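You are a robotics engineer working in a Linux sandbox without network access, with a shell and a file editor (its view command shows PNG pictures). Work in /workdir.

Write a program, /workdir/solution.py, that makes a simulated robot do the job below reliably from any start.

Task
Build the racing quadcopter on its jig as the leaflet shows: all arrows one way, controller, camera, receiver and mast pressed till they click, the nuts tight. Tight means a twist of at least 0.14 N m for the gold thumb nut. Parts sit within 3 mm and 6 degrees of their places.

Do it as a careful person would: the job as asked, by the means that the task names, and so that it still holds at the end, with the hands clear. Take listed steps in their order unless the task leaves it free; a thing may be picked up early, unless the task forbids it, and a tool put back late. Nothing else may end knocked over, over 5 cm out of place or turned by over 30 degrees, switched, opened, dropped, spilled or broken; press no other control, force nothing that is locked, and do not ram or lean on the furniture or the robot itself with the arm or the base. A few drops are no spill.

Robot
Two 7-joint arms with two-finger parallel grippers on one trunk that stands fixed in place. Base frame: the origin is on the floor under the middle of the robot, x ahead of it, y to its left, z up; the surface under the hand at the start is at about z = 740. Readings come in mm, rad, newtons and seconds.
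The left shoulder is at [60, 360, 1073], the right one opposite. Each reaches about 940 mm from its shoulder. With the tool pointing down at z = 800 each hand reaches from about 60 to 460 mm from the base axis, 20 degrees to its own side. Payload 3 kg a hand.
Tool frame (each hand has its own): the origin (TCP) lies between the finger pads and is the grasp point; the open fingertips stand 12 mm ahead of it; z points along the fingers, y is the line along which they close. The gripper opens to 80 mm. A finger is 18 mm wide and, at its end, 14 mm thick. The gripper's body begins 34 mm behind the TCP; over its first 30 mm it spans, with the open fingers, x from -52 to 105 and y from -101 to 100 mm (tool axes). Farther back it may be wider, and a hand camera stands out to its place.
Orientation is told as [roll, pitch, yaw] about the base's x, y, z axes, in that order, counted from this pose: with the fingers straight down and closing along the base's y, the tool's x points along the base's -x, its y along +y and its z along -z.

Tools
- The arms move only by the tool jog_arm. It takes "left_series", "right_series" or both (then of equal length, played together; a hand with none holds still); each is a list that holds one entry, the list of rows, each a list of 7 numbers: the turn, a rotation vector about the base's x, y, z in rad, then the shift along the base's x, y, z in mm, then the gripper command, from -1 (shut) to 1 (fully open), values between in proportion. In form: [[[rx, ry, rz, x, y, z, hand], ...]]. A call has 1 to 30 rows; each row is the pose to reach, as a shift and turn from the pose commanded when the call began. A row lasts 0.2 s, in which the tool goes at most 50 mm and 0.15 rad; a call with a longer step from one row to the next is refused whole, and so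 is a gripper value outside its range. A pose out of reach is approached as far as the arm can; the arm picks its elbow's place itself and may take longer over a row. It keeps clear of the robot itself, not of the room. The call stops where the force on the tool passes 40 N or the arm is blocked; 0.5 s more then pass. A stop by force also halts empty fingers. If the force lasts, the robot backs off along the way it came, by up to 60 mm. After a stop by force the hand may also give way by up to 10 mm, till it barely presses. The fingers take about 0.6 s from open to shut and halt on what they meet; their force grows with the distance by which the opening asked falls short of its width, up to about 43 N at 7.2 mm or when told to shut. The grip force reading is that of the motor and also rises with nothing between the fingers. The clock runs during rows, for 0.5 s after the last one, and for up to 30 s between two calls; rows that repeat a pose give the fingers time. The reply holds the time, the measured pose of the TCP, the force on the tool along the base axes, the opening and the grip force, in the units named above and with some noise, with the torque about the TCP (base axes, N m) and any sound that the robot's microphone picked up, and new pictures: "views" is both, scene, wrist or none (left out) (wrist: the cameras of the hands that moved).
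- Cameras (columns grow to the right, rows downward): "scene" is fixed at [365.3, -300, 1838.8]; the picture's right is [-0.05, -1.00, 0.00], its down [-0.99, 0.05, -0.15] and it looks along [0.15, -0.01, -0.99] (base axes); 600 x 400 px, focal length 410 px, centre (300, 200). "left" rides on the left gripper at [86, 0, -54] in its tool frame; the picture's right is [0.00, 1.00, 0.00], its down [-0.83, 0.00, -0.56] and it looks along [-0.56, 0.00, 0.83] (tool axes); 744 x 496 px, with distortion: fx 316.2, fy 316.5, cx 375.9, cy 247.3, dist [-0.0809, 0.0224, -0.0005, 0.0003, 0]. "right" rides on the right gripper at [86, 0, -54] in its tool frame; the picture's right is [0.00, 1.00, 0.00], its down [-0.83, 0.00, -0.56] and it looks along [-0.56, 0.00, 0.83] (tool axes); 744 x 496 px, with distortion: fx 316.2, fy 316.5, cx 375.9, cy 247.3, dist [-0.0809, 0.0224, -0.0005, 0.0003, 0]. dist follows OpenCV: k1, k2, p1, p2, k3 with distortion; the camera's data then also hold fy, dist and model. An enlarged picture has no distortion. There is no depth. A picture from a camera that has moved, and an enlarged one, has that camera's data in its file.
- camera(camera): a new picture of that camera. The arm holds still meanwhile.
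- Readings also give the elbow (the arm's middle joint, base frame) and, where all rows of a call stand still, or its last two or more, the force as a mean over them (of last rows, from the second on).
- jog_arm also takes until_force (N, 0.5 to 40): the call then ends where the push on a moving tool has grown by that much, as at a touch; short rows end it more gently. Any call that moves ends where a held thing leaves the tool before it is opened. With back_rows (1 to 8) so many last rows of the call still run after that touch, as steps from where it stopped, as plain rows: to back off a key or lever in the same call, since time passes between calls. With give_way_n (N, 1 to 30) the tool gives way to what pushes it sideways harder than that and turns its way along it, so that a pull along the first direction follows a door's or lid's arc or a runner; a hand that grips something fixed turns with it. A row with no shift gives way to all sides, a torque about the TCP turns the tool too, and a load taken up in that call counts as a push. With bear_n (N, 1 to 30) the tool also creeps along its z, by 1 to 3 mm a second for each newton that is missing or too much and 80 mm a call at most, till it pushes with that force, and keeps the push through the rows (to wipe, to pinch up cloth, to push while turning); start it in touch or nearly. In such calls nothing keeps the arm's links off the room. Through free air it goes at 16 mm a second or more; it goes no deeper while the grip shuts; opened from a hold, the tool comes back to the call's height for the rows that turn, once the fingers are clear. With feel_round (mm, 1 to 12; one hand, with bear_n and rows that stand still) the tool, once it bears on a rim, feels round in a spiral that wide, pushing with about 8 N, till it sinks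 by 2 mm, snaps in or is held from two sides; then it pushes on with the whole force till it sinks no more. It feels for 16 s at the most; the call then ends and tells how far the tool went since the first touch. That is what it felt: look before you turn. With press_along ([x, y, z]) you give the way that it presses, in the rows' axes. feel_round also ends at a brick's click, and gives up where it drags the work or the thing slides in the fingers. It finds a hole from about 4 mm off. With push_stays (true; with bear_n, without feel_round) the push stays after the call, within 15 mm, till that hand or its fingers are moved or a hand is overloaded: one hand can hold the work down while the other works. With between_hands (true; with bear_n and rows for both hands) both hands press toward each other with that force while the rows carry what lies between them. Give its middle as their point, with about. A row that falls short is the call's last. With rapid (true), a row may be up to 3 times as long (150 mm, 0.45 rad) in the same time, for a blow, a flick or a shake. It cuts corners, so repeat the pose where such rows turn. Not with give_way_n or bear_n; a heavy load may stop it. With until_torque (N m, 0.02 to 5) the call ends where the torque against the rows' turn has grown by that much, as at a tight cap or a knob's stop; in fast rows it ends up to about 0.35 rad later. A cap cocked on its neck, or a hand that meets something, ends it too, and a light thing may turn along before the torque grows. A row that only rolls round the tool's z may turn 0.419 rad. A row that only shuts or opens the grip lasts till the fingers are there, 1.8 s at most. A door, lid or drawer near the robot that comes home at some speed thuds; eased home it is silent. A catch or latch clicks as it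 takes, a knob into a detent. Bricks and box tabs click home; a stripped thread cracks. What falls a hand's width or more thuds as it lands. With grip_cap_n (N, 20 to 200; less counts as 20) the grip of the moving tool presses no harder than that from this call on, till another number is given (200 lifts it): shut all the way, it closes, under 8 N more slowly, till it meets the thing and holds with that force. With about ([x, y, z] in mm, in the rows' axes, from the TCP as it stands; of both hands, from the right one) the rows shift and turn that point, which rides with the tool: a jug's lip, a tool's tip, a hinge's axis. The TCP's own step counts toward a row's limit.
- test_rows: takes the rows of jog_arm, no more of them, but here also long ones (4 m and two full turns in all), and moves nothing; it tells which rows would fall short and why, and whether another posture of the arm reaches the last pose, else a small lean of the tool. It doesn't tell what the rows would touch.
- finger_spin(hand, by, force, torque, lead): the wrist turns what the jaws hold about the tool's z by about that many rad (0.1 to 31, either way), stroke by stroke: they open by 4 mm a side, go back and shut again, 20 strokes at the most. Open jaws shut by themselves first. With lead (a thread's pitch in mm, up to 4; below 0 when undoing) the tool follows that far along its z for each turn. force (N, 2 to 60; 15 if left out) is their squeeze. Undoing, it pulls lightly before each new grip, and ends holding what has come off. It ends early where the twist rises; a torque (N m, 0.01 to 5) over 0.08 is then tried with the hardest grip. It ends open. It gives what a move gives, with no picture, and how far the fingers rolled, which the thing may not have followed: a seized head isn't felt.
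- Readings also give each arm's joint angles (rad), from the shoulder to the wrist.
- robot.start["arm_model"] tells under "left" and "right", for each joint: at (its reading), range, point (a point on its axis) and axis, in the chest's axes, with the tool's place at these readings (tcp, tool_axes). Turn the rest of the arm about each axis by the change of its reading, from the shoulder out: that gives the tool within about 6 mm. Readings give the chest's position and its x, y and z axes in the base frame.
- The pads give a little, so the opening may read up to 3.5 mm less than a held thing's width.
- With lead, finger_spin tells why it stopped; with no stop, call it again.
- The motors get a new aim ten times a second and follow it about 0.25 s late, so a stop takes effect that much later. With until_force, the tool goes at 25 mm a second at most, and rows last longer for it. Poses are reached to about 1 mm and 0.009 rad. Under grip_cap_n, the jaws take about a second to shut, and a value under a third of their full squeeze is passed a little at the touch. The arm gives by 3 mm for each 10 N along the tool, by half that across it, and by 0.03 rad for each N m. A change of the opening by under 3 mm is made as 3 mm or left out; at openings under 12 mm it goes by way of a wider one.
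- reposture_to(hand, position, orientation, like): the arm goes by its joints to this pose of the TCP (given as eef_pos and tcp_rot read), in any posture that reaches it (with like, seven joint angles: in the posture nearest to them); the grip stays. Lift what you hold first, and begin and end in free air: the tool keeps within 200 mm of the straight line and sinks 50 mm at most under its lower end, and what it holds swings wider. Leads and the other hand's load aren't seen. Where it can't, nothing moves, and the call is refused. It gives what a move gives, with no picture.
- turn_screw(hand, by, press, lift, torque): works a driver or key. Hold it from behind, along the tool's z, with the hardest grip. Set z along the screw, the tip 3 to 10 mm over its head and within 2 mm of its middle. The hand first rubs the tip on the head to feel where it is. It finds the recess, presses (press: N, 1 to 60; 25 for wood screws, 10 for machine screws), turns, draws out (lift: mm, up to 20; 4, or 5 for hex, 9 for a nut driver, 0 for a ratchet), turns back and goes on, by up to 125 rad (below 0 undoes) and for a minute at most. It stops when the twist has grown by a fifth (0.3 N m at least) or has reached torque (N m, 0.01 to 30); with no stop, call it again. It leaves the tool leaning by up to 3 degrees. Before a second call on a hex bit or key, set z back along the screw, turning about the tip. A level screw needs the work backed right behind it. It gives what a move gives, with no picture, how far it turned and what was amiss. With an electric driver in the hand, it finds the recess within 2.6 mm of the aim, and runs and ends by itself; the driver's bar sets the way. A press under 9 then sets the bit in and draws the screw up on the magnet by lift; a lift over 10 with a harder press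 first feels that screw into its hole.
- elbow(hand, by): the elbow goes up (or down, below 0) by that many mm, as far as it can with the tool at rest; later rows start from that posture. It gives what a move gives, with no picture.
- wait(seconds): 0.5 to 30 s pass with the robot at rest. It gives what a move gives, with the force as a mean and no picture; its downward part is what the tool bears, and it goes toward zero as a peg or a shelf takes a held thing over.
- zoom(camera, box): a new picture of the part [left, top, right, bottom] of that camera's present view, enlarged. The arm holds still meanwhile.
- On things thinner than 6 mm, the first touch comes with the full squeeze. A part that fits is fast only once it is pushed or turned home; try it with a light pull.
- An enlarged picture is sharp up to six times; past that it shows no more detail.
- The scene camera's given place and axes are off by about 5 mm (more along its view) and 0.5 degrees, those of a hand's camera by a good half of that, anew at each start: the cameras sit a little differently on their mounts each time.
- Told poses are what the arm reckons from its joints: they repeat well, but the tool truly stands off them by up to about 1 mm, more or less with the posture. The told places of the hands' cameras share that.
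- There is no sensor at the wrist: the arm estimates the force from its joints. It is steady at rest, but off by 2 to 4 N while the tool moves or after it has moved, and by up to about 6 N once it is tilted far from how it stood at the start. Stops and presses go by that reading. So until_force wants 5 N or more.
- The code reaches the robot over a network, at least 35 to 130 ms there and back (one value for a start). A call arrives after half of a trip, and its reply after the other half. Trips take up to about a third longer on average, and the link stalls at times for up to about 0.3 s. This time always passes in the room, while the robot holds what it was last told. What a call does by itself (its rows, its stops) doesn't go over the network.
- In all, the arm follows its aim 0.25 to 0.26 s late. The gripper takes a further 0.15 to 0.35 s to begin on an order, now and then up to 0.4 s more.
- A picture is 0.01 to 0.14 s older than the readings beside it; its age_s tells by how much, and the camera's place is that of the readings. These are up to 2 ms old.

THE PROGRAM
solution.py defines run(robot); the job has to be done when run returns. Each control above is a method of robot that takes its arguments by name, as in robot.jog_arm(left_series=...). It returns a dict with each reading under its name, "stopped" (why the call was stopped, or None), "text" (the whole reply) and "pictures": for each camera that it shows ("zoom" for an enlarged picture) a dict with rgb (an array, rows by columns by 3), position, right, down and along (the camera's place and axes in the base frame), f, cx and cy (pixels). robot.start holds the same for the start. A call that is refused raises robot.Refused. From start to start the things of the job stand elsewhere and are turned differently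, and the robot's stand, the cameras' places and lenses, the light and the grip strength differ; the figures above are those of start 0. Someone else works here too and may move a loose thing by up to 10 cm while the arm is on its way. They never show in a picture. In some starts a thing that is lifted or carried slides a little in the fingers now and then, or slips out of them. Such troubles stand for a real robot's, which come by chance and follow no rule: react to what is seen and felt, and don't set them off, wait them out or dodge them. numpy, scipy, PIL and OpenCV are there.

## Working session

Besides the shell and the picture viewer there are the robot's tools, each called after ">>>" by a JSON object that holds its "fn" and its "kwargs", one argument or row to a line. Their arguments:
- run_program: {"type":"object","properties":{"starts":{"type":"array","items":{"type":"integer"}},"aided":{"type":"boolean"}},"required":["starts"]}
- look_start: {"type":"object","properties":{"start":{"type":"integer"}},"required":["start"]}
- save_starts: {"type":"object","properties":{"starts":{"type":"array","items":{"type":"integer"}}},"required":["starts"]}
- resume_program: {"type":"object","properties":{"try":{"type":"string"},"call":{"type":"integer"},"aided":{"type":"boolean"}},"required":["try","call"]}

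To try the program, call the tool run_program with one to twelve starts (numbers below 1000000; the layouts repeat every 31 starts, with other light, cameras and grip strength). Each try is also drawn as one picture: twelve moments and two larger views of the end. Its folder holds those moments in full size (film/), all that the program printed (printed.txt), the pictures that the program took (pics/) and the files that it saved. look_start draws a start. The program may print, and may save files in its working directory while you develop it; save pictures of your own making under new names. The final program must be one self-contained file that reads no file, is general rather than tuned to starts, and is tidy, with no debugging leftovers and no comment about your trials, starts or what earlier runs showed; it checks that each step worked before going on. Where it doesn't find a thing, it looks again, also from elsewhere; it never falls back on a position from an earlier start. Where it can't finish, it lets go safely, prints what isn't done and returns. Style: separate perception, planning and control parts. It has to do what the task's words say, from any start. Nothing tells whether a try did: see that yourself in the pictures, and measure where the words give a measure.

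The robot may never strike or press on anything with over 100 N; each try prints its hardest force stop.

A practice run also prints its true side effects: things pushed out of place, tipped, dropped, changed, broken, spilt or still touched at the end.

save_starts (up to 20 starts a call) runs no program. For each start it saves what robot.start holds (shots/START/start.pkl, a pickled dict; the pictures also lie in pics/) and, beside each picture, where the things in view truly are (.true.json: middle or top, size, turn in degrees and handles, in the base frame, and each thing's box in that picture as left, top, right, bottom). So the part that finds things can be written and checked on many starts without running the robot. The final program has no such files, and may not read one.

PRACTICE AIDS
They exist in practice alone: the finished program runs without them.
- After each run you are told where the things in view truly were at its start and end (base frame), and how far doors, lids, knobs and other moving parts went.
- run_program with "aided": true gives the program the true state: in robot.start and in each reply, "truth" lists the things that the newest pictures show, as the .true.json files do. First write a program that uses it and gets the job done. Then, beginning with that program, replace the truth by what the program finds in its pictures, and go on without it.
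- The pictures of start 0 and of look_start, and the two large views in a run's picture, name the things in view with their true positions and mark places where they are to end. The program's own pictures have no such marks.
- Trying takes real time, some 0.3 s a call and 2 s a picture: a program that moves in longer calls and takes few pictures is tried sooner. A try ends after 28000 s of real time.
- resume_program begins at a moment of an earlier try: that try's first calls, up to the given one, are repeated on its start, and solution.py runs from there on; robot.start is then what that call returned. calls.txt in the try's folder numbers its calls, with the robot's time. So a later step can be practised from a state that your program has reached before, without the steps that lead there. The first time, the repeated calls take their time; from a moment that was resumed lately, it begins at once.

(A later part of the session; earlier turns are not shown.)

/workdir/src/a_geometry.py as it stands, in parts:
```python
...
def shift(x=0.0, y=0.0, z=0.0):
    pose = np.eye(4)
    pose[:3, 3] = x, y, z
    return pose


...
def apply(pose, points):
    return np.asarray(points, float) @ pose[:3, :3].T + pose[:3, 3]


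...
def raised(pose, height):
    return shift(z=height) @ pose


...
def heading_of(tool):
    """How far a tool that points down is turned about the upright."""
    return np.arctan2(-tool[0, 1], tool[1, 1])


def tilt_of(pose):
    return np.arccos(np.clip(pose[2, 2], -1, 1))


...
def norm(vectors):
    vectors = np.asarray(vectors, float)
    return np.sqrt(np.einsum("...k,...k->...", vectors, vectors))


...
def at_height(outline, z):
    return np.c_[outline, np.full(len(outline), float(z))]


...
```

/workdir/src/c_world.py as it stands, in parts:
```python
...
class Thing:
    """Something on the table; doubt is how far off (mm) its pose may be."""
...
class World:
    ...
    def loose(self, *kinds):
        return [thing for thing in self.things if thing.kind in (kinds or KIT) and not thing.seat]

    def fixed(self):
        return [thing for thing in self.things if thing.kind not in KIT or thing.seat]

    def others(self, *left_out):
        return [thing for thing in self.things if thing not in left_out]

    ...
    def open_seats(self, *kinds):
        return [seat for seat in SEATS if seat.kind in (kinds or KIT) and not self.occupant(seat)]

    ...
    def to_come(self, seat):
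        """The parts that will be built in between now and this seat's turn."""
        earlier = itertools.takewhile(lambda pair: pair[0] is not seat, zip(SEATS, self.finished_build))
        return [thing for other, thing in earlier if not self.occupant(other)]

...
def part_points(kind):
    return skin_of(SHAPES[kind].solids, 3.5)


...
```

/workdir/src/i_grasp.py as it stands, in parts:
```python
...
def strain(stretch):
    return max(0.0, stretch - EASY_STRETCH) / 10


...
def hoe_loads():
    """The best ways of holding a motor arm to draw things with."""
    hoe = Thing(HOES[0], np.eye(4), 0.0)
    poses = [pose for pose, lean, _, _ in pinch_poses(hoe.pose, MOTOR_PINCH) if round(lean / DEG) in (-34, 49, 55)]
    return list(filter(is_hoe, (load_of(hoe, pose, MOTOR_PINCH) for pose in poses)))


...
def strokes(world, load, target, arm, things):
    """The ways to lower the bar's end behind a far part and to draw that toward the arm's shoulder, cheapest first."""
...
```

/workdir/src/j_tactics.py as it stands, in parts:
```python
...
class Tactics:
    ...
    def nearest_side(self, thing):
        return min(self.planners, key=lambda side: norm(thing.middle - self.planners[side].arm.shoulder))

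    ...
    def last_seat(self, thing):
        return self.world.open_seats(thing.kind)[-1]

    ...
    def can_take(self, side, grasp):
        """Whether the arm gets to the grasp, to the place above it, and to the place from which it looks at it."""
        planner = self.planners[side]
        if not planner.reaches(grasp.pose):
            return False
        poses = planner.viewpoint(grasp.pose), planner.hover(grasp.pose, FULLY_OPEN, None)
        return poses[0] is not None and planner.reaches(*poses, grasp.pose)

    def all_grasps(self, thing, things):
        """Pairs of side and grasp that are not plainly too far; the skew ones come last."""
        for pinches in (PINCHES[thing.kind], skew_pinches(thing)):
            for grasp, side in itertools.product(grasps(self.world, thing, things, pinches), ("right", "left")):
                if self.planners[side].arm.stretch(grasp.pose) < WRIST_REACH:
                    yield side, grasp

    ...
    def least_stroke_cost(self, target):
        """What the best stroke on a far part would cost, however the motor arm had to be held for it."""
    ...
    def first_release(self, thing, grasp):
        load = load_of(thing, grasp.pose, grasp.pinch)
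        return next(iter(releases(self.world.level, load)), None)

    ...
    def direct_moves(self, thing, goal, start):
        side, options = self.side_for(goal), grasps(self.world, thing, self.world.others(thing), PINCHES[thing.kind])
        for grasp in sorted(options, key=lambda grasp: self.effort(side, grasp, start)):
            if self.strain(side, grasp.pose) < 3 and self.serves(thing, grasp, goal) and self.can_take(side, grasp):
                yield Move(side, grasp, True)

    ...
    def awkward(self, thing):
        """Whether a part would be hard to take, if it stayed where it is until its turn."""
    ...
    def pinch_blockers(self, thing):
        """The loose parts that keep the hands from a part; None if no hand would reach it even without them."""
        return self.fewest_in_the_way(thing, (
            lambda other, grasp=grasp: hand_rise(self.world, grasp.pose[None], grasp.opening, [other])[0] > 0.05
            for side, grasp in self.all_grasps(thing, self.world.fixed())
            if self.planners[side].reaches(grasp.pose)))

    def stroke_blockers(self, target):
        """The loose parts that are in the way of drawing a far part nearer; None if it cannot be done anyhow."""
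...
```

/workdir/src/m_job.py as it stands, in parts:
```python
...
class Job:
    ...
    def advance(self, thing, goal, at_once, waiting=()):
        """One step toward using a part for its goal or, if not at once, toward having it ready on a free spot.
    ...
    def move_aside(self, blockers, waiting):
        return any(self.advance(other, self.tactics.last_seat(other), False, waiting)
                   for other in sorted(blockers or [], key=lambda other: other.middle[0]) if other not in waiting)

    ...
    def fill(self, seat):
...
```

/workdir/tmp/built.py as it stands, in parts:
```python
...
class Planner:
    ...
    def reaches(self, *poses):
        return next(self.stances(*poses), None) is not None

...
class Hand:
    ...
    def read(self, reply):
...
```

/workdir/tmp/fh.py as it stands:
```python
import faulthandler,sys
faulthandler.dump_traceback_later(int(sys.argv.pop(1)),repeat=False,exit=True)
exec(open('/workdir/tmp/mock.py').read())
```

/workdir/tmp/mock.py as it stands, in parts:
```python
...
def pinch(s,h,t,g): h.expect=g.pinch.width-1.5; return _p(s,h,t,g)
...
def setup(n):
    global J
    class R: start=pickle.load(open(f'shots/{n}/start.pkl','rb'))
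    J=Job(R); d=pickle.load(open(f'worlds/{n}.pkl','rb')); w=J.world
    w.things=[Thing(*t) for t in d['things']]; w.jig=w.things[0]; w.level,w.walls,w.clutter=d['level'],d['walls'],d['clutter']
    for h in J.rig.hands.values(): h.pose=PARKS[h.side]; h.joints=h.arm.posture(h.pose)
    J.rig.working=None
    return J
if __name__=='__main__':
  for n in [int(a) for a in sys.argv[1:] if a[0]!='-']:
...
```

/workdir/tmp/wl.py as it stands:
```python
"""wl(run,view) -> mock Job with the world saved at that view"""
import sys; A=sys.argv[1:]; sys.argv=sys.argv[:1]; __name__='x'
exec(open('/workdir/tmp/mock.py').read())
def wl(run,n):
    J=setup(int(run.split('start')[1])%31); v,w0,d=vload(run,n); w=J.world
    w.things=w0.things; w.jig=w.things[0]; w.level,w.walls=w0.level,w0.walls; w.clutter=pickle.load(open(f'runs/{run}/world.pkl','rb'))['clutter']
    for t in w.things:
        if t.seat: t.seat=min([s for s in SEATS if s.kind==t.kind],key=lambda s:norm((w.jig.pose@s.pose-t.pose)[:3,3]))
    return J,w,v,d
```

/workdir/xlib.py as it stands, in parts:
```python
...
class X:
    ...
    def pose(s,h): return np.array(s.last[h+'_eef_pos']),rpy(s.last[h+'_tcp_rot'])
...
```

```bash
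cd /workdir && cat src/i_grasp.py src/h_route.py
```

```text
# =====================================================================================
# Planning, part 3: grasps, ways to let go, and strokes that draw a far part nearer
# =====================================================================================

Grasp = namedtuple("Grasp", "pose opening pinch firm roomy cost")
Release = namedtuple("Release", "turns cost pose rest")
Stroke = namedtuple("Stroke", "start pull cost")
LEANS = np.array([0, 15, -15, 28, -26, -34, 40, 49, 55]) * DEG  # about the closing line; above zero the camera goes up
LEAN_AT_RELEASE = {"standoff": 9 * DEG, "mast": 9 * DEG, "nut": 15 * DEG, "camera": 20 * DEG, "receiver": 20 * DEG,
                   "controller": 30 * DEG, "power board": 30 * DEG}
HOES = ("orange arm", "white arm")
STROKE_TURNS, STROKE_SLOPES = range(-45, 46, 5), np.array([38, 32, 26, 21, 17]) * DEG
EASY_STRETCH = 688.0


def strain(stretch):
    return max(0.0, stretch - EASY_STRETCH) / 10


def tool_frame(across, ahead):
    pose = np.eye(4)
    ahead = unit(ahead - (ahead @ across) * across)
    pose[:3, :3] = np.c_[cross(across, ahead), across, ahead]
    return pose


def pinch_poses(pose, pinch):
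    """Each way to set the fingers at this pinch of a part: the tool's pose, its lean, whether it is square on, and
    the slope of the line between the two faces."""
    point, upright = apply(pose, pinch.point), pose[2, 2] > 0.85
    lines = np.outer((1, -1), unit(np.array(pinch.axis, float))) if pinch.axis else at_height(circle(0, 0, 1, 24), 0)
    for across in lines @ pose[:3, :3].T:
        if abs(across[2]) > (0.45 if pinch.axis or upright else 0.14):
            continue
        if upright:
            yield shift(*point) @ tool_frame(across, -pose[:3, 2]) @ shift(z=pinch.sink - 12), 0.0, True, across[2]
        for closing in [unit(across * [1, 1, 0])] * int(abs(across[2]) < 0.27) + [across] * int(abs(across[2]) > 0.14):
            for lean in LEANS[int(pose[2, 2] > 0.9995):]:
                inset = shift(4.5 * np.clip(lean / 0.5, -1, 1), 0, pinch.sink * (1 - 0.3 * abs(lean)) - 12)
                yield shift(*point) @ tool_frame(closing, -UP) @ turn(y=lean) @ inset, lean, False, across[2]


def skew_pinches(thing):
    """Pinches along level lines: across a motor arm's bar, or every way through a small part that is not round from above.

    A finger is kept from between the receiver's antennas, where it would stick.
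    """
    if "plate" in thing.kind or thing.kind in ROUND and abs(thing.pose[2, 2]) > 0.7:
        return []
    middles = [np.r_[thing.shape.solids[0].middle[:2], thing.shape.middle[2]]]
    lines, pinches = at_height(circle(0, 0, 1, 24)[:12], 0), []
    if thing.kind in HOES:
        middles, lines = np.array([(x, 0, 4) for x in (47, 40, 54)]), [unit(cross(UP, thing.pose[:3, 0]))]
    for middle, line in itertools.product(middles, lines):
        along, aside = np.array([line, cross(UP, line)]) @ thing.pose[:3, :3]
        points = part_points(thing.kind) - middle
        extent = points[np.abs(points @ aside) < 11] @ along
        point = middle + along * (extent.max() + extent.min()) / 2
        if thing.kind != "receiver" or abs(along[0]) < 0.6:
            pinches.append(Pinch(tuple(point), tuple(along), np.ptp(extent), 5, 0.8, 2.5, True))
    return pinches


def grasps(world, thing, things, pinches):
    """The grasps at these pinches of a part at which the hand touches none of these things, cheapest first."""
    found, spare = [], 0 if "plate" in thing.kind else 1
    for pinch in pinches:
        options = list(pinch_poses(thing.pose, pinch))
        if not options:
            continue
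        poses = np.array([option[0] for option in options])
        slants = np.array([option[3] for option in options]) - poses[:, 2, 1]
        limit = (apply(thing.pose, pinch.point)[2] - placed(poses, PAD[PAD[:, 1] == 0])[..., 2].min(1)
                 - np.abs(slants) * pinch.width / 2 - pinch.least + 1e-6)
        misses = world.misses_at(thing, pinch)
        shut = np.maximum(finger_rise(world, poses, pinch.width, things) + spare, palm_rise(world, poses, things + [thing]))
        todo = np.flatnonzero(shut < limit)
        for play, price in ((13, 0.0), (7.5, 0.5)):
            opening = min(pinch.width + play, FULLY_OPEN)
            if not len(todo):
                break
            rise = np.maximum(shut[todo], finger_rise(world, poses[todo], opening, things + [thing]) + spare).clip(0)
            fits = rise < limit[todo]
            chosen, rise, todo = todo[fits], rise[fits], todo[~fits]
            if not len(chosen):
                continue
            final = poses[chosen].copy()
            final[:, 2, 3] += rise
            palm = placed(final, PALM_POINTS[::3])
            roomy = palm_rise(world, final, things, ROOMY) < 0
            price = price + 0.5 * (finger_rise(world, final, opening, things, WIDE) > 1) + 0.5 * ~roomy
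            price = price + 1.5 * ((world.clutter_at(palm) > palm[..., 2]).sum(1) > 2)
            for pose, index, room, extra in zip(final, chosen, roomy, price + rise / 8 + 1.5 * misses):
                _, lean, square, _ = options[index]
                firm = square and pinch.cost < 1 and misses < 2
                found.append(Grasp(pose, opening, pinch, firm, room, pinch.cost + abs(lean) * 1.5 + extra))
    return sorted(found, key=lambda grasp: grasp.cost)


def load_of(thing, tool, pinch):
    """The load as the fingers leave it when they shut at that pinch: square between their pads."""
    hold = inverse(tool) @ thing.pose
    point = apply(hold, pinch.point)
    if pinch.axis:
        line = hold[:3, :3] @ unit(np.array(pinch.axis, float))
        spin = cross(line * np.sign(line[1]), ACROSS) * ([0, 0, 1] if "plate" in thing.kind else 1)
    else:
        spin = cross(hold[:3, 2], hold[:3, 2] * [1, 0, 1])
    hold = shift(*point * [1, 0, 1]) @ turn(*spin) @ shift(*-point) @ hold
    if thing.kind == "standoff" and hold[2, 2] > 0:  # its two ends are alike
        hold = hold @ shift(z=30) @ turn(x=np.pi)
    return Load(thing, hold, pinch)


def seat_options(world, seat, load):
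    """The ways to bring a part to its seat, as (cost, tool pose, opening at which to let go), cheapest first."""
    spins = np.linspace(0, 2 * np.pi, 24, endpoint=False) if seat.kind in ROUND else [0]
    poses = np.array([world.jig.pose @ seat.pose @ turn(z=spin) @ inverse(load.hold) for spin in spins])
    things, width = world.fixed() + world.to_come(seat), load.pinch.width
    shut, options = hand_rise(world, poses, width, things), {}
    for play, price in ((5, 1.0), (8, 0.4), (13, 0.0)):
        opening = min(width + play, FULLY_OPEN)
        rise = np.maximum(shut, finger_rise(world, poses, opening, things))
        price = price + 0.5 * (finger_rise(world, poses, opening, things, WIDE) > 0.5)
        options.update({k: (price[k], poses[k], opening) for k in np.flatnonzero(rise < 0.6)})
    return sorted(options.values(), key=lambda option: option[0])


@functools.cache
def turns_to_upright(kind):
    """For each rest of a part, how many times it has to be set down anew until it stands upright."""
    ups = [rest[2, :3] for rest in rests(kind)]
    lines = [unit(np.array(pinch.axis or ALONG, float)) for pinch in PINCHES[kind]]
    counts = [0] + [4] * (len(ups) - 1)
    for _, (a, b) in itertools.product(range(3), itertools.permutations(range(len(ups)), 2)):
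        if ups[a] @ ups[b] > -0.3 and any(abs(line @ ups[a]) < 0.3 and abs(line @ ups[b]) < 0.3 for line in lines):
            counts[a] = min(counts[a], counts[b] + 1)
    return counts


def opening_for(load):
    return min(load.pinch.width + 9, FULLY_OPEN)


def releases(level, load):
    """The ways to set the load down at the origin of a bare table, best first. A skew load keeps its side down."""
    kind, found = load.thing.kind, []
    hand = np.vstack([finger_points(opening_for(load))[::2], PALM_POINTS[::3]])
    margins = np.where(hand[:, 2] < -33, 3.0, 0.2)
    for number, rest in enumerate(rests(kind)):
        if kind in ROUND and number:
            down = inverse(load.hold)[:2, 2]
            rest = rest @ turn(z=np.arctan2(-rest[2, 1], -rest[2, 0]) - np.arctan2(down[1], down[0]))
        tool = rest @ inverse(load.hold)
        if abs(tool[2, 1]) > 0.45 or load.pinch.skew and number != rest_of(kind, load.thing.pose):
            continue
        for lean in np.arange(0, LEAN_AT_RELEASE.get(kind, 6 * DEG) + 1e-6, 3 * DEG):
            pose = turn(*tool[:3, 1] * lean * np.sign(cross(tool[:3, 2], -UP) @ tool[:3, 1])) @ rest
            pose = raised(pose, -lowest(load.thing.shape, pose))
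            drop = max(0.0, (margins - apply(pose @ inverse(load.hold), hand)[:, 2]).max())
            if drop < (2.5 if load.thing.shape.radius < 50 else 7) and (pose @ inverse(load.hold))[2, 2] < -0.35:
                found.append(Release(turns_to_upright(kind)[number], 4 * lean + drop / 3, raised(pose, level + drop), raised(rest, level)))
                break
    return sorted(found, key=lambda release: release[:2])


def free_spots(world, thing, shoulders, avoid):
    """Places on the bare table, within easy reach from these shoulders, that have room for a part; best first."""
    jig, pitch = world.jig.middle, 5.0
    places = np.stack(np.mgrid[jig[0] - 340:jig[0] + 150:pitch, jig[1] - 420:jig[1] + 520:pitch], -1)
    taken = world.heights(places, WIDE, world.others(thing)) > world.level + 1
    taken |= world.clutter_at(places) > world.level + 1
    taken |= (np.abs(places - jig[:2]) < np.abs(world.jig.high - jig)[:2] + 15).all(-1)
    room = distance_transform_edt(np.pad(~taken, 1))[1:-1, 1:-1] * pitch
    reach = np.array([norm(places - shoulder[:2]) for shoulder in shoulders])
    cost = (-np.minimum(room - 0.8 * thing.shape.radius, 40) / 12 + np.maximum(reach.max(0) - 660, 0) / 30 + np.maximum(420 - reach.min(0), 0) / 30
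            + norm(places - thing.middle[:2]) / 600 + norm(places - jig[:2]) / 400)
    for out, distance in world.walls:
        cost += np.maximum(130 - distance + places @ out[:2], 0) / 30
    for other in avoid:
        cost += np.maximum(150 + thing.shape.radius / 2 - norm(places - other.middle[:2]), 0) / 15
    cost[(room < min(thing.shape.radius, 34) + 4) | (reach.max(0) > 780)] = np.inf
    spots = []
    while len(spots) < 16 and np.isfinite(cost.min()):
        spots.append(places[np.unravel_index(cost.argmin(), cost.shape)])
        cost[norm(places - spots[-1]) < 35] = np.inf
    return spots


def is_hoe(load):
    """Whether a motor arm is held by its motor so that its bar slopes away from the hand."""
    bar = -load.hold[:3, 0]
    return load.thing.kind in HOES and bar[2] > 0.4 and abs(bar[1]) < 0.55 and inverse(load.hold)[0, 3] > 80


@functools.cache
def hoe_loads():
    """The best ways of holding a motor arm to draw things with."""
    hoe = Thing(HOES[0], np.eye(4), 0.0)
    poses = [pose for pose, lean, _, _ in pinch_poses(hoe.pose, MOTOR_PINCH) if round(lean / DEG) in (-34, 49, 55)]
    return list(filter(is_hoe, (load_of(hoe, pose, MOTOR_PINCH) for pose in poses)))


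def hoe_poses(target, bearing):
    """Poses of a motor arm whose end dips behind a part, for a pull about that way, as (cost, pose, its turn from there)."""
    points, tip = apply(target.pose, part_points(target.kind)), SHAPES[HOES[0]].corners[:, 0].min()
    aims = [apply(target.pose, pinch.point) for pinch in PINCHES[target.kind] if pinch.cost < 1]
    offsets = (0, 9, -9) if 25 < target.shape.radius < 50 else (0,)
    for aim, aside, offset in itertools.product(aims[:3 if target.shape.radius > 50 else 1], STROKE_TURNS, offsets):
        frame = flat(*aim[:2], target.low[2], bearing + aside * DEG) @ shift(y=offset)
        band = apply(inverse(frame), points)
        band = band[np.abs(band[:, 1]) < 9]
        top = band[:, 2].max()
        for slope, height in itertools.product(STROKE_SLOPES, {max(top - dip, min(2.5, top / 2)) for dip in (4, 9, 50)}):
            behind = (band[:, 0] - np.maximum(band[:, 2] + 2 - height, 0) / np.tan(slope)).min() - 2.5
            cost = abs(aside) / 40 + abs(offset) / 18 - 3 * slope + 8 / max(top - height, 3)
            yield cost, frame @ shift(behind, 0, height) @ turn(y=-slope) @ shift(-tip), aside


def strokes(world, load, target, arm, things):
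    """The ways to lower the bar's end behind a far part and to draw that toward the arm's shoulder, cheapest first."""
    bearing, points = np.arctan2(*(arm.shoulder - target.middle)[1::-1]), apply(target.pose, part_points(target.kind))
    bar, distances, pulls, options = apply(load.hold, part_points(load.thing.kind)), np.arange(8, 121, 8), {}, []
    for aside in STROKE_TURNS:
        way = turn(z=bearing + aside * DEG)[:3, 0]
        free = world.heights(points[:, :2] + distances[:, None, None] * way[:2], WIDE, things).max(1) < target.low[2] + 2
        pulls[aside] = way * (distances[np.cumprod(free) > 0].max(initial=6) - 6)
    for cost, pose, aside in hoe_poses(target, bearing):
        start = pose @ inverse(load.hold)
        stretch = arm.stretch(start)
        for veer in {0, np.clip(aside, -20, 20)} if stretch < WRIST_REACH else ():
            pull = pulls[aside - veer]
            options += [Stroke(start, pull, cost + strain(stretch) + abs(veer) / 30 - norm(pull) / 40)] * int(norm(pull) > 35)

    def clear(tools):
        return (hand_rise(world, tools, load.pinch.width, things, WIDE) < -2) & (world.rise(placed(tools, bar), WIDE, things) < -1)

    options.sort(key=lambda stroke: stroke.cost)
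    for batch in (options[first:first + 40] for first in range(0, len(options), 40)):
        for start, pull, cost in itertools.compress(batch, clear(np.array([stroke.start for stroke in batch]))):
            pull = pull * np.cumprod(clear(np.array([shift(*pull * k / 11) @ start for k in range(1, 12)]))).sum() / 11
            if norm(pull) > 35 and hand_rise(world, start[None], load.pinch.width, [target], WIDE)[0] < -2:
                yield Stroke(start, pull, cost)
# =====================================================================================
# Planning, part 2: routes through free air
# =====================================================================================

STRIDE, SWING = 46.0, 0.14  # the longest step and turn of one row
SNUG = 2.5  # the sideways margin that will do near the two ends of a route
SWIVELS = (0.0, -0.3, 0.3, -0.65, 0.65)
PARKS = {"left": shift(360, 520, 1000) @ TOOL_DOWN, "right": shift(380, -380, 990) @ TOOL_DOWN}
HAND_CORNERS = np.array([(0, 0, 12), (0, 104, -60), (0, -104, -60), (106, 0, -60), (0, 0, -250)])
Stop = namedtuple("Stop", "pose joints")


def leg(start, end):
    """Rows that lead straight from one pose to another, and start and end gently."""
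    step = step_between(start, end)
    length = max(norm(step[:3]) / STRIDE, norm(step[3:]) / SWING, 0.01)
    strides = np.array([0.45] + [1.0] * max(0, int(np.ceil(length - 0.9))) + [0.45] * int(length > 0.45))
    return [moved(start, share * step) for share in np.cumsum(strides) / strides.sum()]


def subdivided(start, end):
    step = step_between(start, end)
    count = int(max(norm(step[:3]) / 49.5, norm(step[3:]) / 0.148)) + 1
    return [moved(start, step * k / count) for k in range(1, count + 1)]


class Planner:
    """Plans for one arm, while the other one is parked."""

    def __init__(self, world, arm, other):
        self.world, self.arm, self.beside = world, arm, other.balls(other.posture(PARKS[other.side])[None])[0]

    def arm_clear(self, postures, sway=0.0):
        """For each posture, whether the arm keeps off the other arm, the walls and all things, if its elbow sways so far."""
        middles, radii = self.arm.balls(postures), BALL_RADII + sway * BALL_SWAYS
        gaps = norm(middles[:, :, None] - self.beside) - radii[:, None] - BALL_RADII
        points = (middles[:, :, None] + radii[:, None, None] * BALL)[:, :-3].reshape(len(postures), -1, 3)
        return (gaps.min((1, 2)) > 43 + sway) & (self.world.rise(points, WIDE, self.world.things) < -WIDE)

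    def stances(self, *poses):
        """The postures at the first pose from which the arm gets to all the others as well."""
        for swivel in SWIVELS if max(map(self.arm.stretch, poses)) < WRIST_REACH else ():
            postures = []
            for pose in poses:
                joints = self.arm.track(postures[-1], pose) if postures else self.arm.posture(pose, swivel)
                if joints is None or self.arm.slack(joints) < 0.12:
                    break
                postures.append(joints)
            else:
                if self.arm_clear(np.array(postures), 8.0).all():
                    yield postures[0]

    def reaches(self, *poses):
        return next(self.stances(*poses), None) is not None

    def headroom(self, poses, width, load, margin=ROOMY):
        """How far the hand, with its load, has to go up at each pose to pass over everything."""
        poses, things = np.array(poses), self.world.others(load and load.thing)
        points = [finger_points(width)[::3], PALM_POINTS[::2]]
        points += [apply(load.hold, part_points(load.thing.kind))] if load else []
        points = placed(poses, np.vstack(points))
        rise = self.world.rise(points, margin, things) + margin
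        if margin < ROOMY:
            return rise
        clutter = (self.world.clutter_at(points) - points[..., 2]).max(1)
        return np.maximum(rise, np.minimum(clutter, 60 + self.world.level - poses[:, 2, 3]))

    def stops_from(self, pose, joints):
        """This stop and others, above it and on the way to where the hand can turn freely."""
        inward = (self.arm.shoulder - pose[:3, 3])[:2]
        to_hub = inward + [450, -170 * np.sign(self.arm.shoulder[1])]
        stops, offsets = [Stop(pose, joints)], [(0, 0), 0.4 * to_hub, to_hub] + [0.16 * inward] * int(norm(inward) > 650)
        for offset, height in list(itertools.product(offsets, (0, 45, 120, 220)))[1:]:
            there = shift(*offset, height) @ pose
            posture = self.arm.track(joints, there) if there[2, 3] < self.world.level + 380 else None
            stops += [Stop(there, posture)] if posture is not None and self.arm.slack(posture) > 0.06 else []
        return stops

    def hazard(self, first, last, ends, width, load):
        """The price (s) of the risk in going from one stop to another by the joints; infinite if the way is blocked.

        An arm that starts too near to something may still move away from it.
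        """
        corners = placed(self.arm.forward(np.linspace(first.joints, last.joints, 9))[0], HAND_CORNERS)
        postures = np.linspace(first.joints, last.joints, 8 + int(norm(np.diff(corners, axis=0)).max(1).sum() / 10))
        poses = self.arm.forward(postures)[0]
        line = np.linspace(first.pose, last.pose, len(poses))[:, :3, 3]
        if norm(poses[:, :3, 3] - line).max() > 150 or poses[:, 2, 3].min() < line[:, 2].min() - 35:
            return np.inf
        arm_clear, hand_clear = self.arm_clear(postures[::-2])[::-1], self.headroom(poses, width, load, SNUG) < -2
        if not (arm_clear[0 if arm_clear[0] else 3:].all() and hand_clear[0 if hand_clear[0] else 3:].all()):
            return np.inf
        corners = placed(poses, HAND_CORNERS[:4])
        far = poses[np.min([norm((corners - apply(end, HAND_CORNERS[:4]))[..., :2]).max(1) for end in ends], axis=0) > 45]
        if not len(far) or self.headroom(far, width, load).max() < 0:
            return 0.0
        return 12.0 if self.headroom(far, width, load, WIDE).max() < 0 else np.inf

    def quickest(self, stops, width, load):
        """The quickest safe way from the first of these stops to the last, by any of the others; or None."""
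        postures, checked = np.array([stop.joints for stop in stops]), set()
        times = 1.0 + 1.3 * np.abs(postures[:, None] - postures).max(-1)
        times[:, ~self.arm_clear(postures) | (self.headroom([stop.pose for stop in stops], width, load, SNUG) > -2)] = np.inf
        while True:
            before, path = dijkstra(times, indices=0, return_predecessors=True)[1], [len(stops) - 1]
            while path[0] > 0:
                path.insert(0, before[path[0]])
            if path[0] < 0:
                return None
            step = next((step for step in zip(path, path[1:]) if step not in checked), None)
            if step is None:
                return [stops[index] for index in path[1:]]
            times[step] += self.hazard(stops[step[0]], stops[step[1]], (stops[0].pose, stops[-1].pose), width, load)
            checked.add(step)

    def route(self, start, joints, poses, width, load):
        """The stops on the way to the first of the poses, in a stance that suits them all; or None."""
        tracked = self.arm.track(joints, start)
        outward = self.stops_from(start, joints if tracked is None or np.abs(tracked - joints).max() > 0.3 else tracked)
        stances = sorted(self.stances(*poses), key=lambda last: 4 * abs(last[2]) + np.abs(last - joints).max())
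        ways = (self.quickest(outward + self.stops_from(poses[0], last)[::-1], width, load) for last in stances[:3])
        return next(filter(None, ways), None)

    def viewpoint(self, pose):
        """The pose, a little way back from this one, from which the open hand's camera looks at what it is to take."""
        for back in (pose @ shift(z=-50), raised(pose, 50)):
            rise = self.headroom([back], FULLY_OPEN, None, WIDE)[0] + 4
            if rise < 45:
                return raised(back, max(0, rise))
        return None

    def hover(self, pose, width, load, least=10.0):
        """The pose straight above this one from which the hand can set off."""
        for height in np.arange(least, 130, 8):
            if self.headroom([raised(pose, height)], width, load, SNUG + 0.5)[0] < -3:
                return raised(pose, height)
        return raised(pose, 130)
```

```bash
cd /workdir && export OMP_NUM_THREADS=1 && cat > tmp/d12.py <<'E'
import sys; sys.argv=['x']
src=open('/workdir/tmp/mock.py').read().split("if __name__")[0]
exec(src)
J=setup(15); w=J.world; T=J.tactics
r=w.loose('receiver')[0]
print(w.jig.middle, w.walls)
for t in w.things: print(t.kind,t.middle.round(),round(heading_of(t.pose)/DEG),t.pose[2,:3].round(2))
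r.put(shift(-27,42,0)@r.pose,.5)
print(r.pose.round(2))
later=w.fixed()+w.to_come(T.last_seat(r))
for side,g in T.all_grasps(r,later):
    print(side,g.pinch.skew,np.round(g.pinch.axis,2),g.roomy,round(g.cost,2),T.strain(side,g.pose),T.can_take(side,g),round(heading_of(g.pose)/DEG))
print(T.pinch_blockers(r), T.stroke_blockers(r), T.least_stroke_cost(r))
E
timeout 200 python3 tmp/d12.py 2>&1 | tail -70 | cut -c1-200; python3 tmp/wmap.py 15 2>&1 | tail -3
```

```text
[ 649.61 -120.15  751.92] [(array([ 0., -1.,  0.]), np.float64(553.1501352495638)), (array([ 1., -0.,  0.]), np.float64(1049.610457775063))]
jig [ 650. -120.  752.] -90 [0. 0. 1.]
leaflet [912. 590. 873.] 0 [-0.  0.  1.]
leaflet [ 905. -131.  873.] -1 [-0.  0.  1.]
bottom plate [745. 117. 780.] -90 [0. 0. 1.]
top plate [859. 185. 746.] 73 [ 0. -0.  1.]
deck plate [510.  66. 761.] 103 [ 0.   -0.37  0.93]
rack [650. 115. 747.] 180 [0. 0. 1.]
peg strip [590. 232. 748.] 0 [-0. -0.  1.]
orange arm [ 457. -200.  756.] 134 [0. 0. 1.]
orange arm [ 504. -342.  756.] -60 [-0. -0.  1.]
white arm [ 692. -351.  756.] -92 [0. 0. 1.]
white arm [ 585. -350.  756.] -90 [0. 0. 1.]
mast [746. 289. 761.] 141 [ 0. -0.  1.]
power board [ 756. -450.  744.] 101 [-0. -0.  1.]
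controller [ 644. -480.  744.] -104 [-0. -0.  1.]
receiver [ 722. -508.  747.] 2 [0. 0. 1.]
camera [ 406. -458.  749.] 96 [0. 1. 0.]
standoff [511. -94. 755.] -79 [ 0. -0.  1.]
standoff [738. 242. 755.] -102 [0. 0. 1.]
standoff [789. -26. 755.] -153 [0. 0. 1.]
standoff [582.  26. 755.] -175 [0. 0. 1.]
nut [ 476. -508.  745.] 176 [-0.  0.  1.]
nut [ 819. -494.  745.] 171 [ 0. -0.  1.]
nut [ 560. -498.  745.] -173 [ 0. -0.  1.]
nut [844. 300. 745.] 137 [-0.  0.  1.]
[[   1.     -0.03   -0.    702.79]
 [   0.03    1.     -0.   -466.05]
 [   0.      0.      1.    738.96]
 [   0.      0.      0.      1.  ]]
right True [-0.47  0.88  0.  ] False 4.42 0.7280718995142479 False 30
right True [ 0.53  0.85 -0.  ] False 4.72 0.0 False 150
right True [ 0.53  0.85 -0.  ] False 5.05 0.0 True 150
[] [] inf
```

```bash
cd /workdir && export OMP_NUM_THREADS=1 && cat >> tmp/d12.py <<'E'
pl=T.planners['right']
for things,name in ((w.fixed(),'fixed'),(w.others(r,*w.loose(*HOES)),'all')):
  for load in hoe_loads():
    t0=time.time(); S=list(strokes(w,load,r,pl.arm,things)); t1=time.time()
    ok=[i for i,s in enumerate(S[:300]) if pl.reaches(s.start,raised(s.start,40))]
    print(name,len(S),round(t1-t0,2),round(time.time()-t1,2),ok[:8],[(S[i].pull.round(),round(S[i].cost,1)) for i in ok[:2]])
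for side,g in T.all_grasps(r,w.others(r)):
    print(side,g.pinch.skew,np.round(g.pinch.axis,2),g.roomy,round(g.cost,2),T.strain(side,g.pose),T.can_take(side,g),round(heading_of(g.pose)/DEG), T.first_release(r,g) is not None)
E
timeout 200 python3 tmp/d12.py 2>&1 | tail -22 | cut -c1-200
```

```text
fixed 110 0.08 0.21 [6, 8, 9, 10, 12, 13, 15, 16] [(array([-81.,  80.,   0.]), np.float64(-2.7)), (array([-74.,  87.,   0.]), np.float64(-2.6))]
fixed 315 0.16 0.2 [0, 1, 2, 3, 4, 5, 6, 7] [(array([-112.,   19.,    0.]), np.float64(-4.2)), (array([-114.,    9.,    0.]), np.float64(-4.1))]
fixed 258 0.14 0.17 [0, 1, 2, 3, 4, 5, 6, 7] [(array([-104.,   47.,    0.]), np.float64(-3.9)), (array([-99.,  56.,   0.]), np.float64(-3.7))]
fixed 194 0.11 0.13 [0, 1, 2, 3, 4, 5, 6, 7] [(array([-88.,  73.,   0.]), np.float64(-3.5)), (array([-99.,  56.,   0.]), np.float64(-3.4))]
fixed 128 0.08 0.08 [0, 1, 2, 3, 4, 5, 6, 7] [(array([-66.,  93.,   0.]), np.float64(-3.1)), (array([-81.,  80.,   0.]), np.float64(-3.1))]
fixed 64 0.06 0.04 [0, 1, 2, 3, 4, 5, 6, 7] [(array([-66.,  93.,   0.]), np.float64(-2.5)), (array([-66.,  93.,   0.]), np.float64(-2.5))]
all 0 0.02 0.0 [] []
all 0 0.02 0.0 [] []
all 0 0.02 0.0 [] []
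all 0 0.02 0.0 [] []
all 0 0.02 0.0 [] []
all 0 0.02 0.0 [] []
all 0 0.02 0.0 [] []
all 0 0.02 0.0 [] []
all 0 0.02 0.0 [] []
all 0 0.02 0.0 [] []
all 0 0.02 0.0 [] []
all 0 0.02 0.0 [] []
all 0 0.02 0.0 [] []
all 0 0.02 0.0 [] []
all 0 0.02 0.0 [] []
right True [-0.47  0.88  0.  ] False 4.42 0.7280718995142479 False 30 True
```

```bash
cd /workdir && export OMP_NUM_THREADS=1 && grep -n "def at_height" -A4 src/*.py && python3 - <<'E'
import sys; sys.path.insert(0,'tmp'); from sub import sub
sub('j_',"""            for side, grasp in self.all_grasps(thing, self.world.fixed())
            if self.planners[side].reaches(grasp.pose)))""","""            for side, grasp in self.all_grasps(thing, self.world.fixed()) if self.can_take(side, grasp)))""")
sub('j_',"""            points = np.vstack([apply(target.pose, part_points(target.kind)) + UP, apply(stroke.start, hand)])
            points = points + shares * stroke.pull
""","""            outline = at_height(apply(target.pose, part_points(target.kind))[:, :2], target.low[2] + 4)
            points = np.vstack([outline, apply(stroke.start, hand)]) + shares * stroke.pull
""")
sub('m_',"""        start = self.rig.hands[tactics.nearest_side(thing)].pose
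        return self.move_aside(blockers, waiting) or any(self.advance(hoe, thing, True, waiting) for hoe in sorted(
            hoes, key=lambda hoe: norm(hoe.middle - thing.middle) + 500 * tactics.awkward(hoe)
            - 1000 * any(tactics.direct_moves(hoe, thing, start))))
""","""        if self.move_aside(blockers, waiting):
            return True
        if np.isinf(tactics.least_stroke_cost(thing)):
            return False
        start = self.rig.hands[tactics.nearest_side(thing)].pose
        hoes.sort(key=lambda hoe: norm(hoe.middle - thing.middle) + 500 * tactics.awkward(hoe)
                  - 1000 * any(tactics.direct_moves(hoe, thing, start)))
        return any(self.advance(hoe, thing, True, waiting) for hoe in hoes)
""")
E
timeout 200 python3 tmp/fh.py 100 -v 15 2>&1 | grep -v swivel | tail -70 | cut -c1-200
```

```text
src/a_geometry.py:122:def at_height(outline, z):
src/a_geometry.py-123-    return np.c_[outline, np.full(len(outline), float(z))]
src/a_geometry.py-124-
src/a_geometry.py-125-
src/a_geometry.py-126-def prism(outline, low, high):
== 15
tidy nut [ 476. -508.  745.]
take nut right relay [0. 0. 8.] 0.91 [ 475.68 -508.79  754.69] -15 -94 363
set down nut [449.61 -95.15 739.47] -15 -124
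tidy receiver [ 722. -508.  747.]
blocked receiver [ 722. -508.  747.] ['receiver']
tidy receiver [ 722. -508.  747.]
blocked receiver [ 722. -508.  747.] ['receiver']
take controller right relay [0 0 5] 0.11 [ 643.68 -479.91  752.77] 0 -104 520
set down controller [434.61 -15.15 739.47] 0 -104
tidy receiver [ 722. -508.  747.]
blocked receiver [ 722. -508.  747.] ['receiver']
   ! travel right no route [435. -15. 771.] [ 415. -135.  807.]
take orange arm right direct [96  0 17] 3.05 [ 421.08 -161.96  765.5 ] 40 134 340
stroke receiver [ 722. -508.  747.] [-77.  84.   0.] 26 519
set down orange arm [ 475.1  -228.59  739.47] 40 132
take bottom plate left relay [-9.  0.  2.] 0.43 [744.68 128.59 765.08] 0 -90 642
set down bottom plate [389.61  97.35 739.47] 0 -90
take bottom plate right direct [0. 0. 2.] 0.35 [389.61  97.35 751.77] 0 90 489
take orange arm right direct [46.  0.  2.] 0.35 [ 444.11 -194.6   752.77] 0 132 349
take orange arm right direct [46.  0.  2.] 0.36 [ 504.84 -342.78  752.77] 0 -60 375
take white arm right relay [96  0 17] 2.0 [ 690.42 -401.35  763.23] 0 -137 553
set down white arm [ 503.54 -301.75  739.47] 0 -167
take white arm right relay [96  0 17] 2.0 [ 584.65 -401.11  763.24] 0 -165 450
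set down white arm [ 434.62 -159.9   739.47] 0 -165
take white arm right direct [46.  0.  2.] 0.35 [ 434.61 -205.9   752.77] 0 90 337
take white arm right direct [46.  0.  2.] 0.35 [ 479.21 -340.79  752.77] 0 -122 350
take deck plate left relay [ 0. 15. 14.] 2.5 [495.85  60.03 765.16] 0 13 452
set down deck plate [410.16 112.41 739.47] 22 13
take deck plate right direct [0. 0. 2.] 0.35 [410.16 112.41 751.77] 0 -77 513
take power board right direct [0 0 5] 0.08 [ 754.94 -445.71  752.78] 0 -79 622
take controller right direct [0 0 5] 0.24 [434.61 -15.15 752.77] 0 -14 436
take receiver right direct [0 0 9] 0.0 [ 652.98 -423.81  754.96] 0 2 520
take camera right relay [ 0  0 12] 1.0 [ 404.32 -462.31  754.78] 0 -109 293
set down camera [ 531.8  -315.47  748.97] 0 -109
take camera right relay [ 4.  0. 14.] 2.28 [ 548.5  -316.5   756.33] 49 -19 587
set down camera [ 545.46 -319.57  739.47] -29 11
take camera right direct [ 0.  0. 14.] 0.0 [ 545.46 -319.57  760.97] 0 -79 413
take standoff right direct [ 0  0 24] 0.0 [511.32 -94.27 770.74] 0 71 446
take standoff right direct [ 0  0 24] 0.0 [582.36  26.27 770.51] 0 65 570
take standoff right relay [ 0  0 24] 0.39 [789.72 -25.59 771.46] -15 -3 681
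set down standoff [ 689.61 -310.15  739.47] -15 -3
take standoff right direct [ 0  0 24] 0.0 [ 689.61 -310.15  770.47] 0 -3 552
take standoff left relay [ 0  0 24] 0.0 [737.85 242.17 770.66] 0 63 607
set down standoff [474.61 -25.15 739.47] 0 63
take standoff right direct [ 0  0 24] 0.0 [474.61 -25.15 770.47] 0 3 455
take top plate left relay [0 0 8] 3.25 [858.33 182.65 757.47] -26 -17 669
set down top plate [413.89  17.46 739.47] -26 -17
take top plate right direct [0. 0. 2.] 0.35 [413.89  17.46 751.77] 0 73 444
take nut right direct [0. 0. 8.] 0.0 [449.61 -95.15 753.97] 0 -94 399
take nut right relay [0. 0. 8.] 0.42 [ 559.96 -498.56  754.69] -15 -83 432
set down nut [ 614.61 -305.15  739.47] -15 7
take nut right direct [0. 0. 8.] 0.0 [ 614.61 -305.15  753.97] 0 67 482
take nut left relay [0. 0. 8.] 0.39 [844.08 299.87 754.7 ] -15 47 680
set down nut [479.61 -35.15 739.47] -15 47
take nut right direct [0. 0. 8.] 0.0 [479.61 -35.15 753.97] 0 2 457
take nut right direct [0. 0. 8.] 0.5 [ 819.38 -493.57  753.82] 0 -84 692
take mast left relay [ 0.  0. 38.] 0.0 [746.16 288.56 783.9 ] 0 6 607
set down mast [464.61 -15.15 739.47] 0 6
take mast right direct [ 0.  0. 38.] 0.0 [464.61 -15.15 783.97] 0 6 451
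   nut:r>-15 control:r> orangea:r40 HOE(receiver,114,26,519) bottomp:l> whitear:r> whitear:r> deckpla:l> camera:r> camera:r>49 standof:r>-15 standof:l> topplat:l>-26 nut:r>-15 nut:l>-15 mast:l> sim 93
```

```bash
cd /workdir && export OMP_NUM_THREADS=1 && (timeout 560 python3 tmp/mock.py 0 1 2 3 4 5 6 7 8 9 10 11 12 13 14 > tmp/mockA.txt 2>&1 & timeout 560 python3 tmp/mock.py 16 17 18 19 20 21 22 23 24 25 26 27 28 29 30 > tmp/mockB.txt 2>&1; wait); cat tmp/mockA.txt tmp/mockB.txt | grep -o -E "^== [0-9]+|FAILED.*|sim [0-9]+ cpu [0-9]+|! .*" | tr '\n' ' '; cat dev.py; cat solution.py; cat tmp/d11.py
```

```text
== 0 sim 658 cpu 9 == 1 sim 751 cpu 13 == 2 sim 780 cpu 16 == 3 sim 771 cpu 16 == 4 sim 759 cpu 14 == 5 sim 794 cpu 13 == 6 sim 906 cpu 28 == 7 sim 727 cpu 15 == 8 sim 763 cpu 14 == 9 FAILED search nut 18 sim 711 cpu 15 == 10 sim 743 cpu 13 == 11 sim 868 cpu 22 == 12 sim 713 cpu 11 == 13 sim 761 cpu 15 == 14 sim 818 cpu 15 == 16 sim 873 cpu 16 == 17 sim 757 cpu 14 == 18 sim 730 cpu 13 == 19 sim 770 cpu 15 == 20 sim 768 cpu 18 == 21 sim 792 cpu 15 == 22 sim 718 cpu 13 == 23 sim 827 cpu 17 == 24 sim 738 cpu 12 == 25 sim 733 cpu 12 == 26 sim 759 cpu 13 == 27 sim 812 cpu 16 == 28 sim 825 cpu 18 == 29 sim 788 cpu 16 == 30 sim 779 cpu 15 import glob,pickle,time,sys
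sys.path.insert(0,'/workdir')
for f_ in sorted(glob.glob('/workdir/src/[a-y]_*.py')): exec(compile(open(f_).read(),f_,'exec'))
np.set_printoptions(suppress=True,precision=2,linewidth=170)
import devlog; log=devlog.Log(); LIMIT=99
cv2.setNumThreads(1)
def inject(first,last,p=1.0,near=130):
    """drop each of the parts for seats first..last once, near the build"""
    import os
    rng=np.random.default_rng(int(os.getcwd().split('start')[-1])+int(os.getcwd().split('runs/')[-1][:3])); done=set(); plain=Hand.reposture
    def reposture(h,pose,joints):
        w=log.world; k=20-len(w.open_seats())
        if h.load and first<=k<=last and k not in done and h.load.thing.kind==SEATS[k].kind and norm((pose[:3,3]-w.jig.middle)[:2])<near:
            way=np.linspace(h.joints,joints,30); P=h.arm.forward(way)[0]; ok=np.flatnonzero(norm((P[:,:3,3]-w.jig.middle)[:,:2])<near)
            done.add(k)
            if len(ok) and rng.random()<p:
                i=rng.choice(ok); plain(h,P[i],way[i]); load,h.load=h.load,None; h.grip(min(80,load.pinch.width+14)); h.hold_still(3); log.say('inject',load.thing.kind,h.pose[:3,3].round()); raise Dropped
        return plain(h,pose,joints)
    Hand.reposture=reposture
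_Job=Job
class Proxy:
    def __init__(s,r): s.r=r
    def __getattr__(s,k):
        a=getattr(s.r,k)
        if k not in('camera','zoom'): return a
        def f(**kw):
            x=a(**kw); log.seen=x.get('truth'); return x
        return f
Job=lambda robot:_Job(Proxy(robot))
exec(open('/workdir/dev.py').read())
exec(open('/workdir/tmp/wl.py').read())
V=True
J,w,v,d=wl('030_start166',94)
print([(t.kind,t.middle.round(),round(tilt_of(t.pose)/DEG)) for t in w.loose(*HOES)])
try: J.fill(w.open_seats()[0]); print('ok')
except Unfinished as e: print(e)
```

```bash
cd /workdir && export OMP_NUM_THREADS=1 && cat tmp/wl.py; ls runs/030_start166 | tail -8; tail -12 runs/030_start166/log.txt | cut -c1-200; cat runs/030_start166/printed.txt | tail
```

```text
"""wl(run,view) -> mock Job with the world saved at that view"""
import sys; A=sys.argv[1:]; sys.argv=sys.argv[:1]; __name__='x'
exec(open('/workdir/tmp/mock.py').read())
def wl(run,n):
    J=setup(int(run.split('start')[1])%31); v,w0,d=vload(run,n); w=J.world
    w.things=w0.things; w.jig=w.things[0]; w.level,w.walls=w0.level,w0.walls; w.clutter=pickle.load(open(f'runs/{run}/world.pkl','rb'))['clutter']
    for t in w.things:
        if t.seat: t.seat=min([s for s in SEATS if s.kind==t.kind],key=lambda s:norm((w.jig.pose@s.pose-t.pose)[:3,3]))
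    return J,w,v,d
v088.pkl
v089.pkl
v090.pkl
v091.pkl
v092.pkl
v093.pkl
v094.pkl
world.pkl
 621.5 blocked orange arm [ 654. -293.  759.] None
 621.5 tidy orange arm [ 654. -293.  759.]
 621.5 blocked orange arm [ 654. -293.  759.] None
 621.5 tidy orange arm [ 654. -293.  759.]
 621.5 blocked orange arm [ 654. -293.  759.] None
 621.5 tidy orange arm [ 654. -293.  759.]
 621.5 blocked orange arm [ 654. -293.  759.] None
 621.5 tidy orange arm [ 654. -293.  759.]
 621.5 blocked orange arm [ 654. -293.  759.] None
 621.5 tidy orange arm [ 654. -293.  759.]
 621.5 blocked orange arm [ 654. -293.  759.] None
 621.5 blocked orange arm [ 654. -293.  759.] None
79 not there controller [ 869. -581.  745.]
150 dropped orange arm [ 579. -449.  862.]
384 dropped bottom plate [446. -14. 810.]
416 dropped bottom plate [515. -48. 808.]
468 dropped bottom plate [538. -89. 811.]
522 dropped orange arm [ 692. -280.  835.]
Stopped: the orange arm cannot be reached. Not fitted: orange arm, orange arm, white arm, white arm, deck plate, power board, controller, receiver, camera, standoff, standoff, standoff, standoff, top plate, nut, nut, nut, nut, mast.
```

```bash
cd /workdir && export OMP_NUM_THREADS=1 && cat > tmp/d11.py <<'E'
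exec(open('/workdir/tmp/wl.py').read())
V=True
J=setup(166%31); w=J.world; d=pickle.load(open('runs/030_start166/world.pkl','rb'))
print(d.keys())
w.things=[Thing(*t[:3]) for t in d['things']]; w.jig=w.things[0]; w.level,w.walls,w.clutter=d['level'],d['walls'],d['clutter']
for t in w.things:
    for s in SEATS:
        if s.kind==t.kind and norm((w.jig.pose@s.pose-t.pose)[:3,3])<1: t.seat=s
print([(t.kind,t.middle.round(),round(tilt_of(t.pose)/DEG),t.seat is not None) for t in w.things if 'arm' in t.kind or 'bottom' in t.kind])
try:
    for k in range(4): J.fill(w.open_seats()[0]); print('ok')
except Unfinished as e: print(e)
E
timeout 300 python3 tmp/d11.py 2>&1 | grep -v swivel | head -50 | cut -c1-250; grep -n "world.pkl" devlog.py | head
```

```text
dict_keys(['things', 'level', 'walls', 'clutter', 'truth'])
[('bottom plate', array([736., 104., 776.]), 14, False), ('orange arm', array([ 504., -461.,  757.]), 0, False), ('orange arm', array([ 641., -455.,  756.]), 0, False), ('white arm', array([ 566., -477.,  757.]), 0, False), ('white arm', array([ 702.
tidy standoff [ 587. -177.  761.]
take standoff right relay [ 0  0 24] 0.0 [ 587.18 -176.6   777.25] 0 3 480
set down standoff [439.54 -54.89 739.91] 0 3
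tidy controller [ 869. -581.  745.]
take controller right relay [0 0 5] 1.4 [ 868.74 -580.55  755.94] -26 -60 709
set down controller [369.54 -74.89 739.91] -26 -90
tidy power board [ 933. -501.  744.]
blocked power board [ 933. -501.  744.] ['power board']
tidy power board [ 933. -501.  744.]
blocked power board [ 933. -501.  744.] ['power board']
take orange arm right direct [96  0 17] 3.28 [ 506.3  -407.65  765.67] 49 116 347
stroke power board [ 933. -501.  744.] [-113.   18.    0.] 21 683
set down orange arm [ 504.55 -474.48  739.91] 49 -156
take bottom plate left relay [0. 0. 2.] 0.44 [737.25  98.68 763.65] -5 -32 640
set down bottom plate [367.41  16.43 739.91] 0 148
take bottom plate right direct [0. 0. 2.] 0.35 [367.41  16.43 752.21] 0 -32 414
ok
take orange arm right relay [96  0 17] 2.0 [ 640.93 -505.54  763.2 ] 0 -90 522
set down orange arm [ 446.93 -350.69  739.91] 0 -60
take orange arm right direct [46.  0.  2.] 0.35 [ 458.79 -469.81  753.21] 0 -6 345
ok
take orange arm right direct [46.  0.  2.] 0.35 [ 469.91 -390.54  753.21] 0 120 342
ok
take white arm right relay [96  0 17] 2.0 [ 693.04 -532.14  763.7 ] 0 35 577
set down white arm [ 717.05 -489.38  739.91] 0 -25
take white arm right direct [46.  0.  2.] 0.37 [ 565.49 -477.98  753.21] 0 -96 446
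ok
19:        pickle.dump(dict(things=[(t.kind,t.pose,t.doubt) for t in w.things],level=w.level,walls=w.walls,clutter=w.clutter,truth=s.truth),open('world.pkl','wb'))
```

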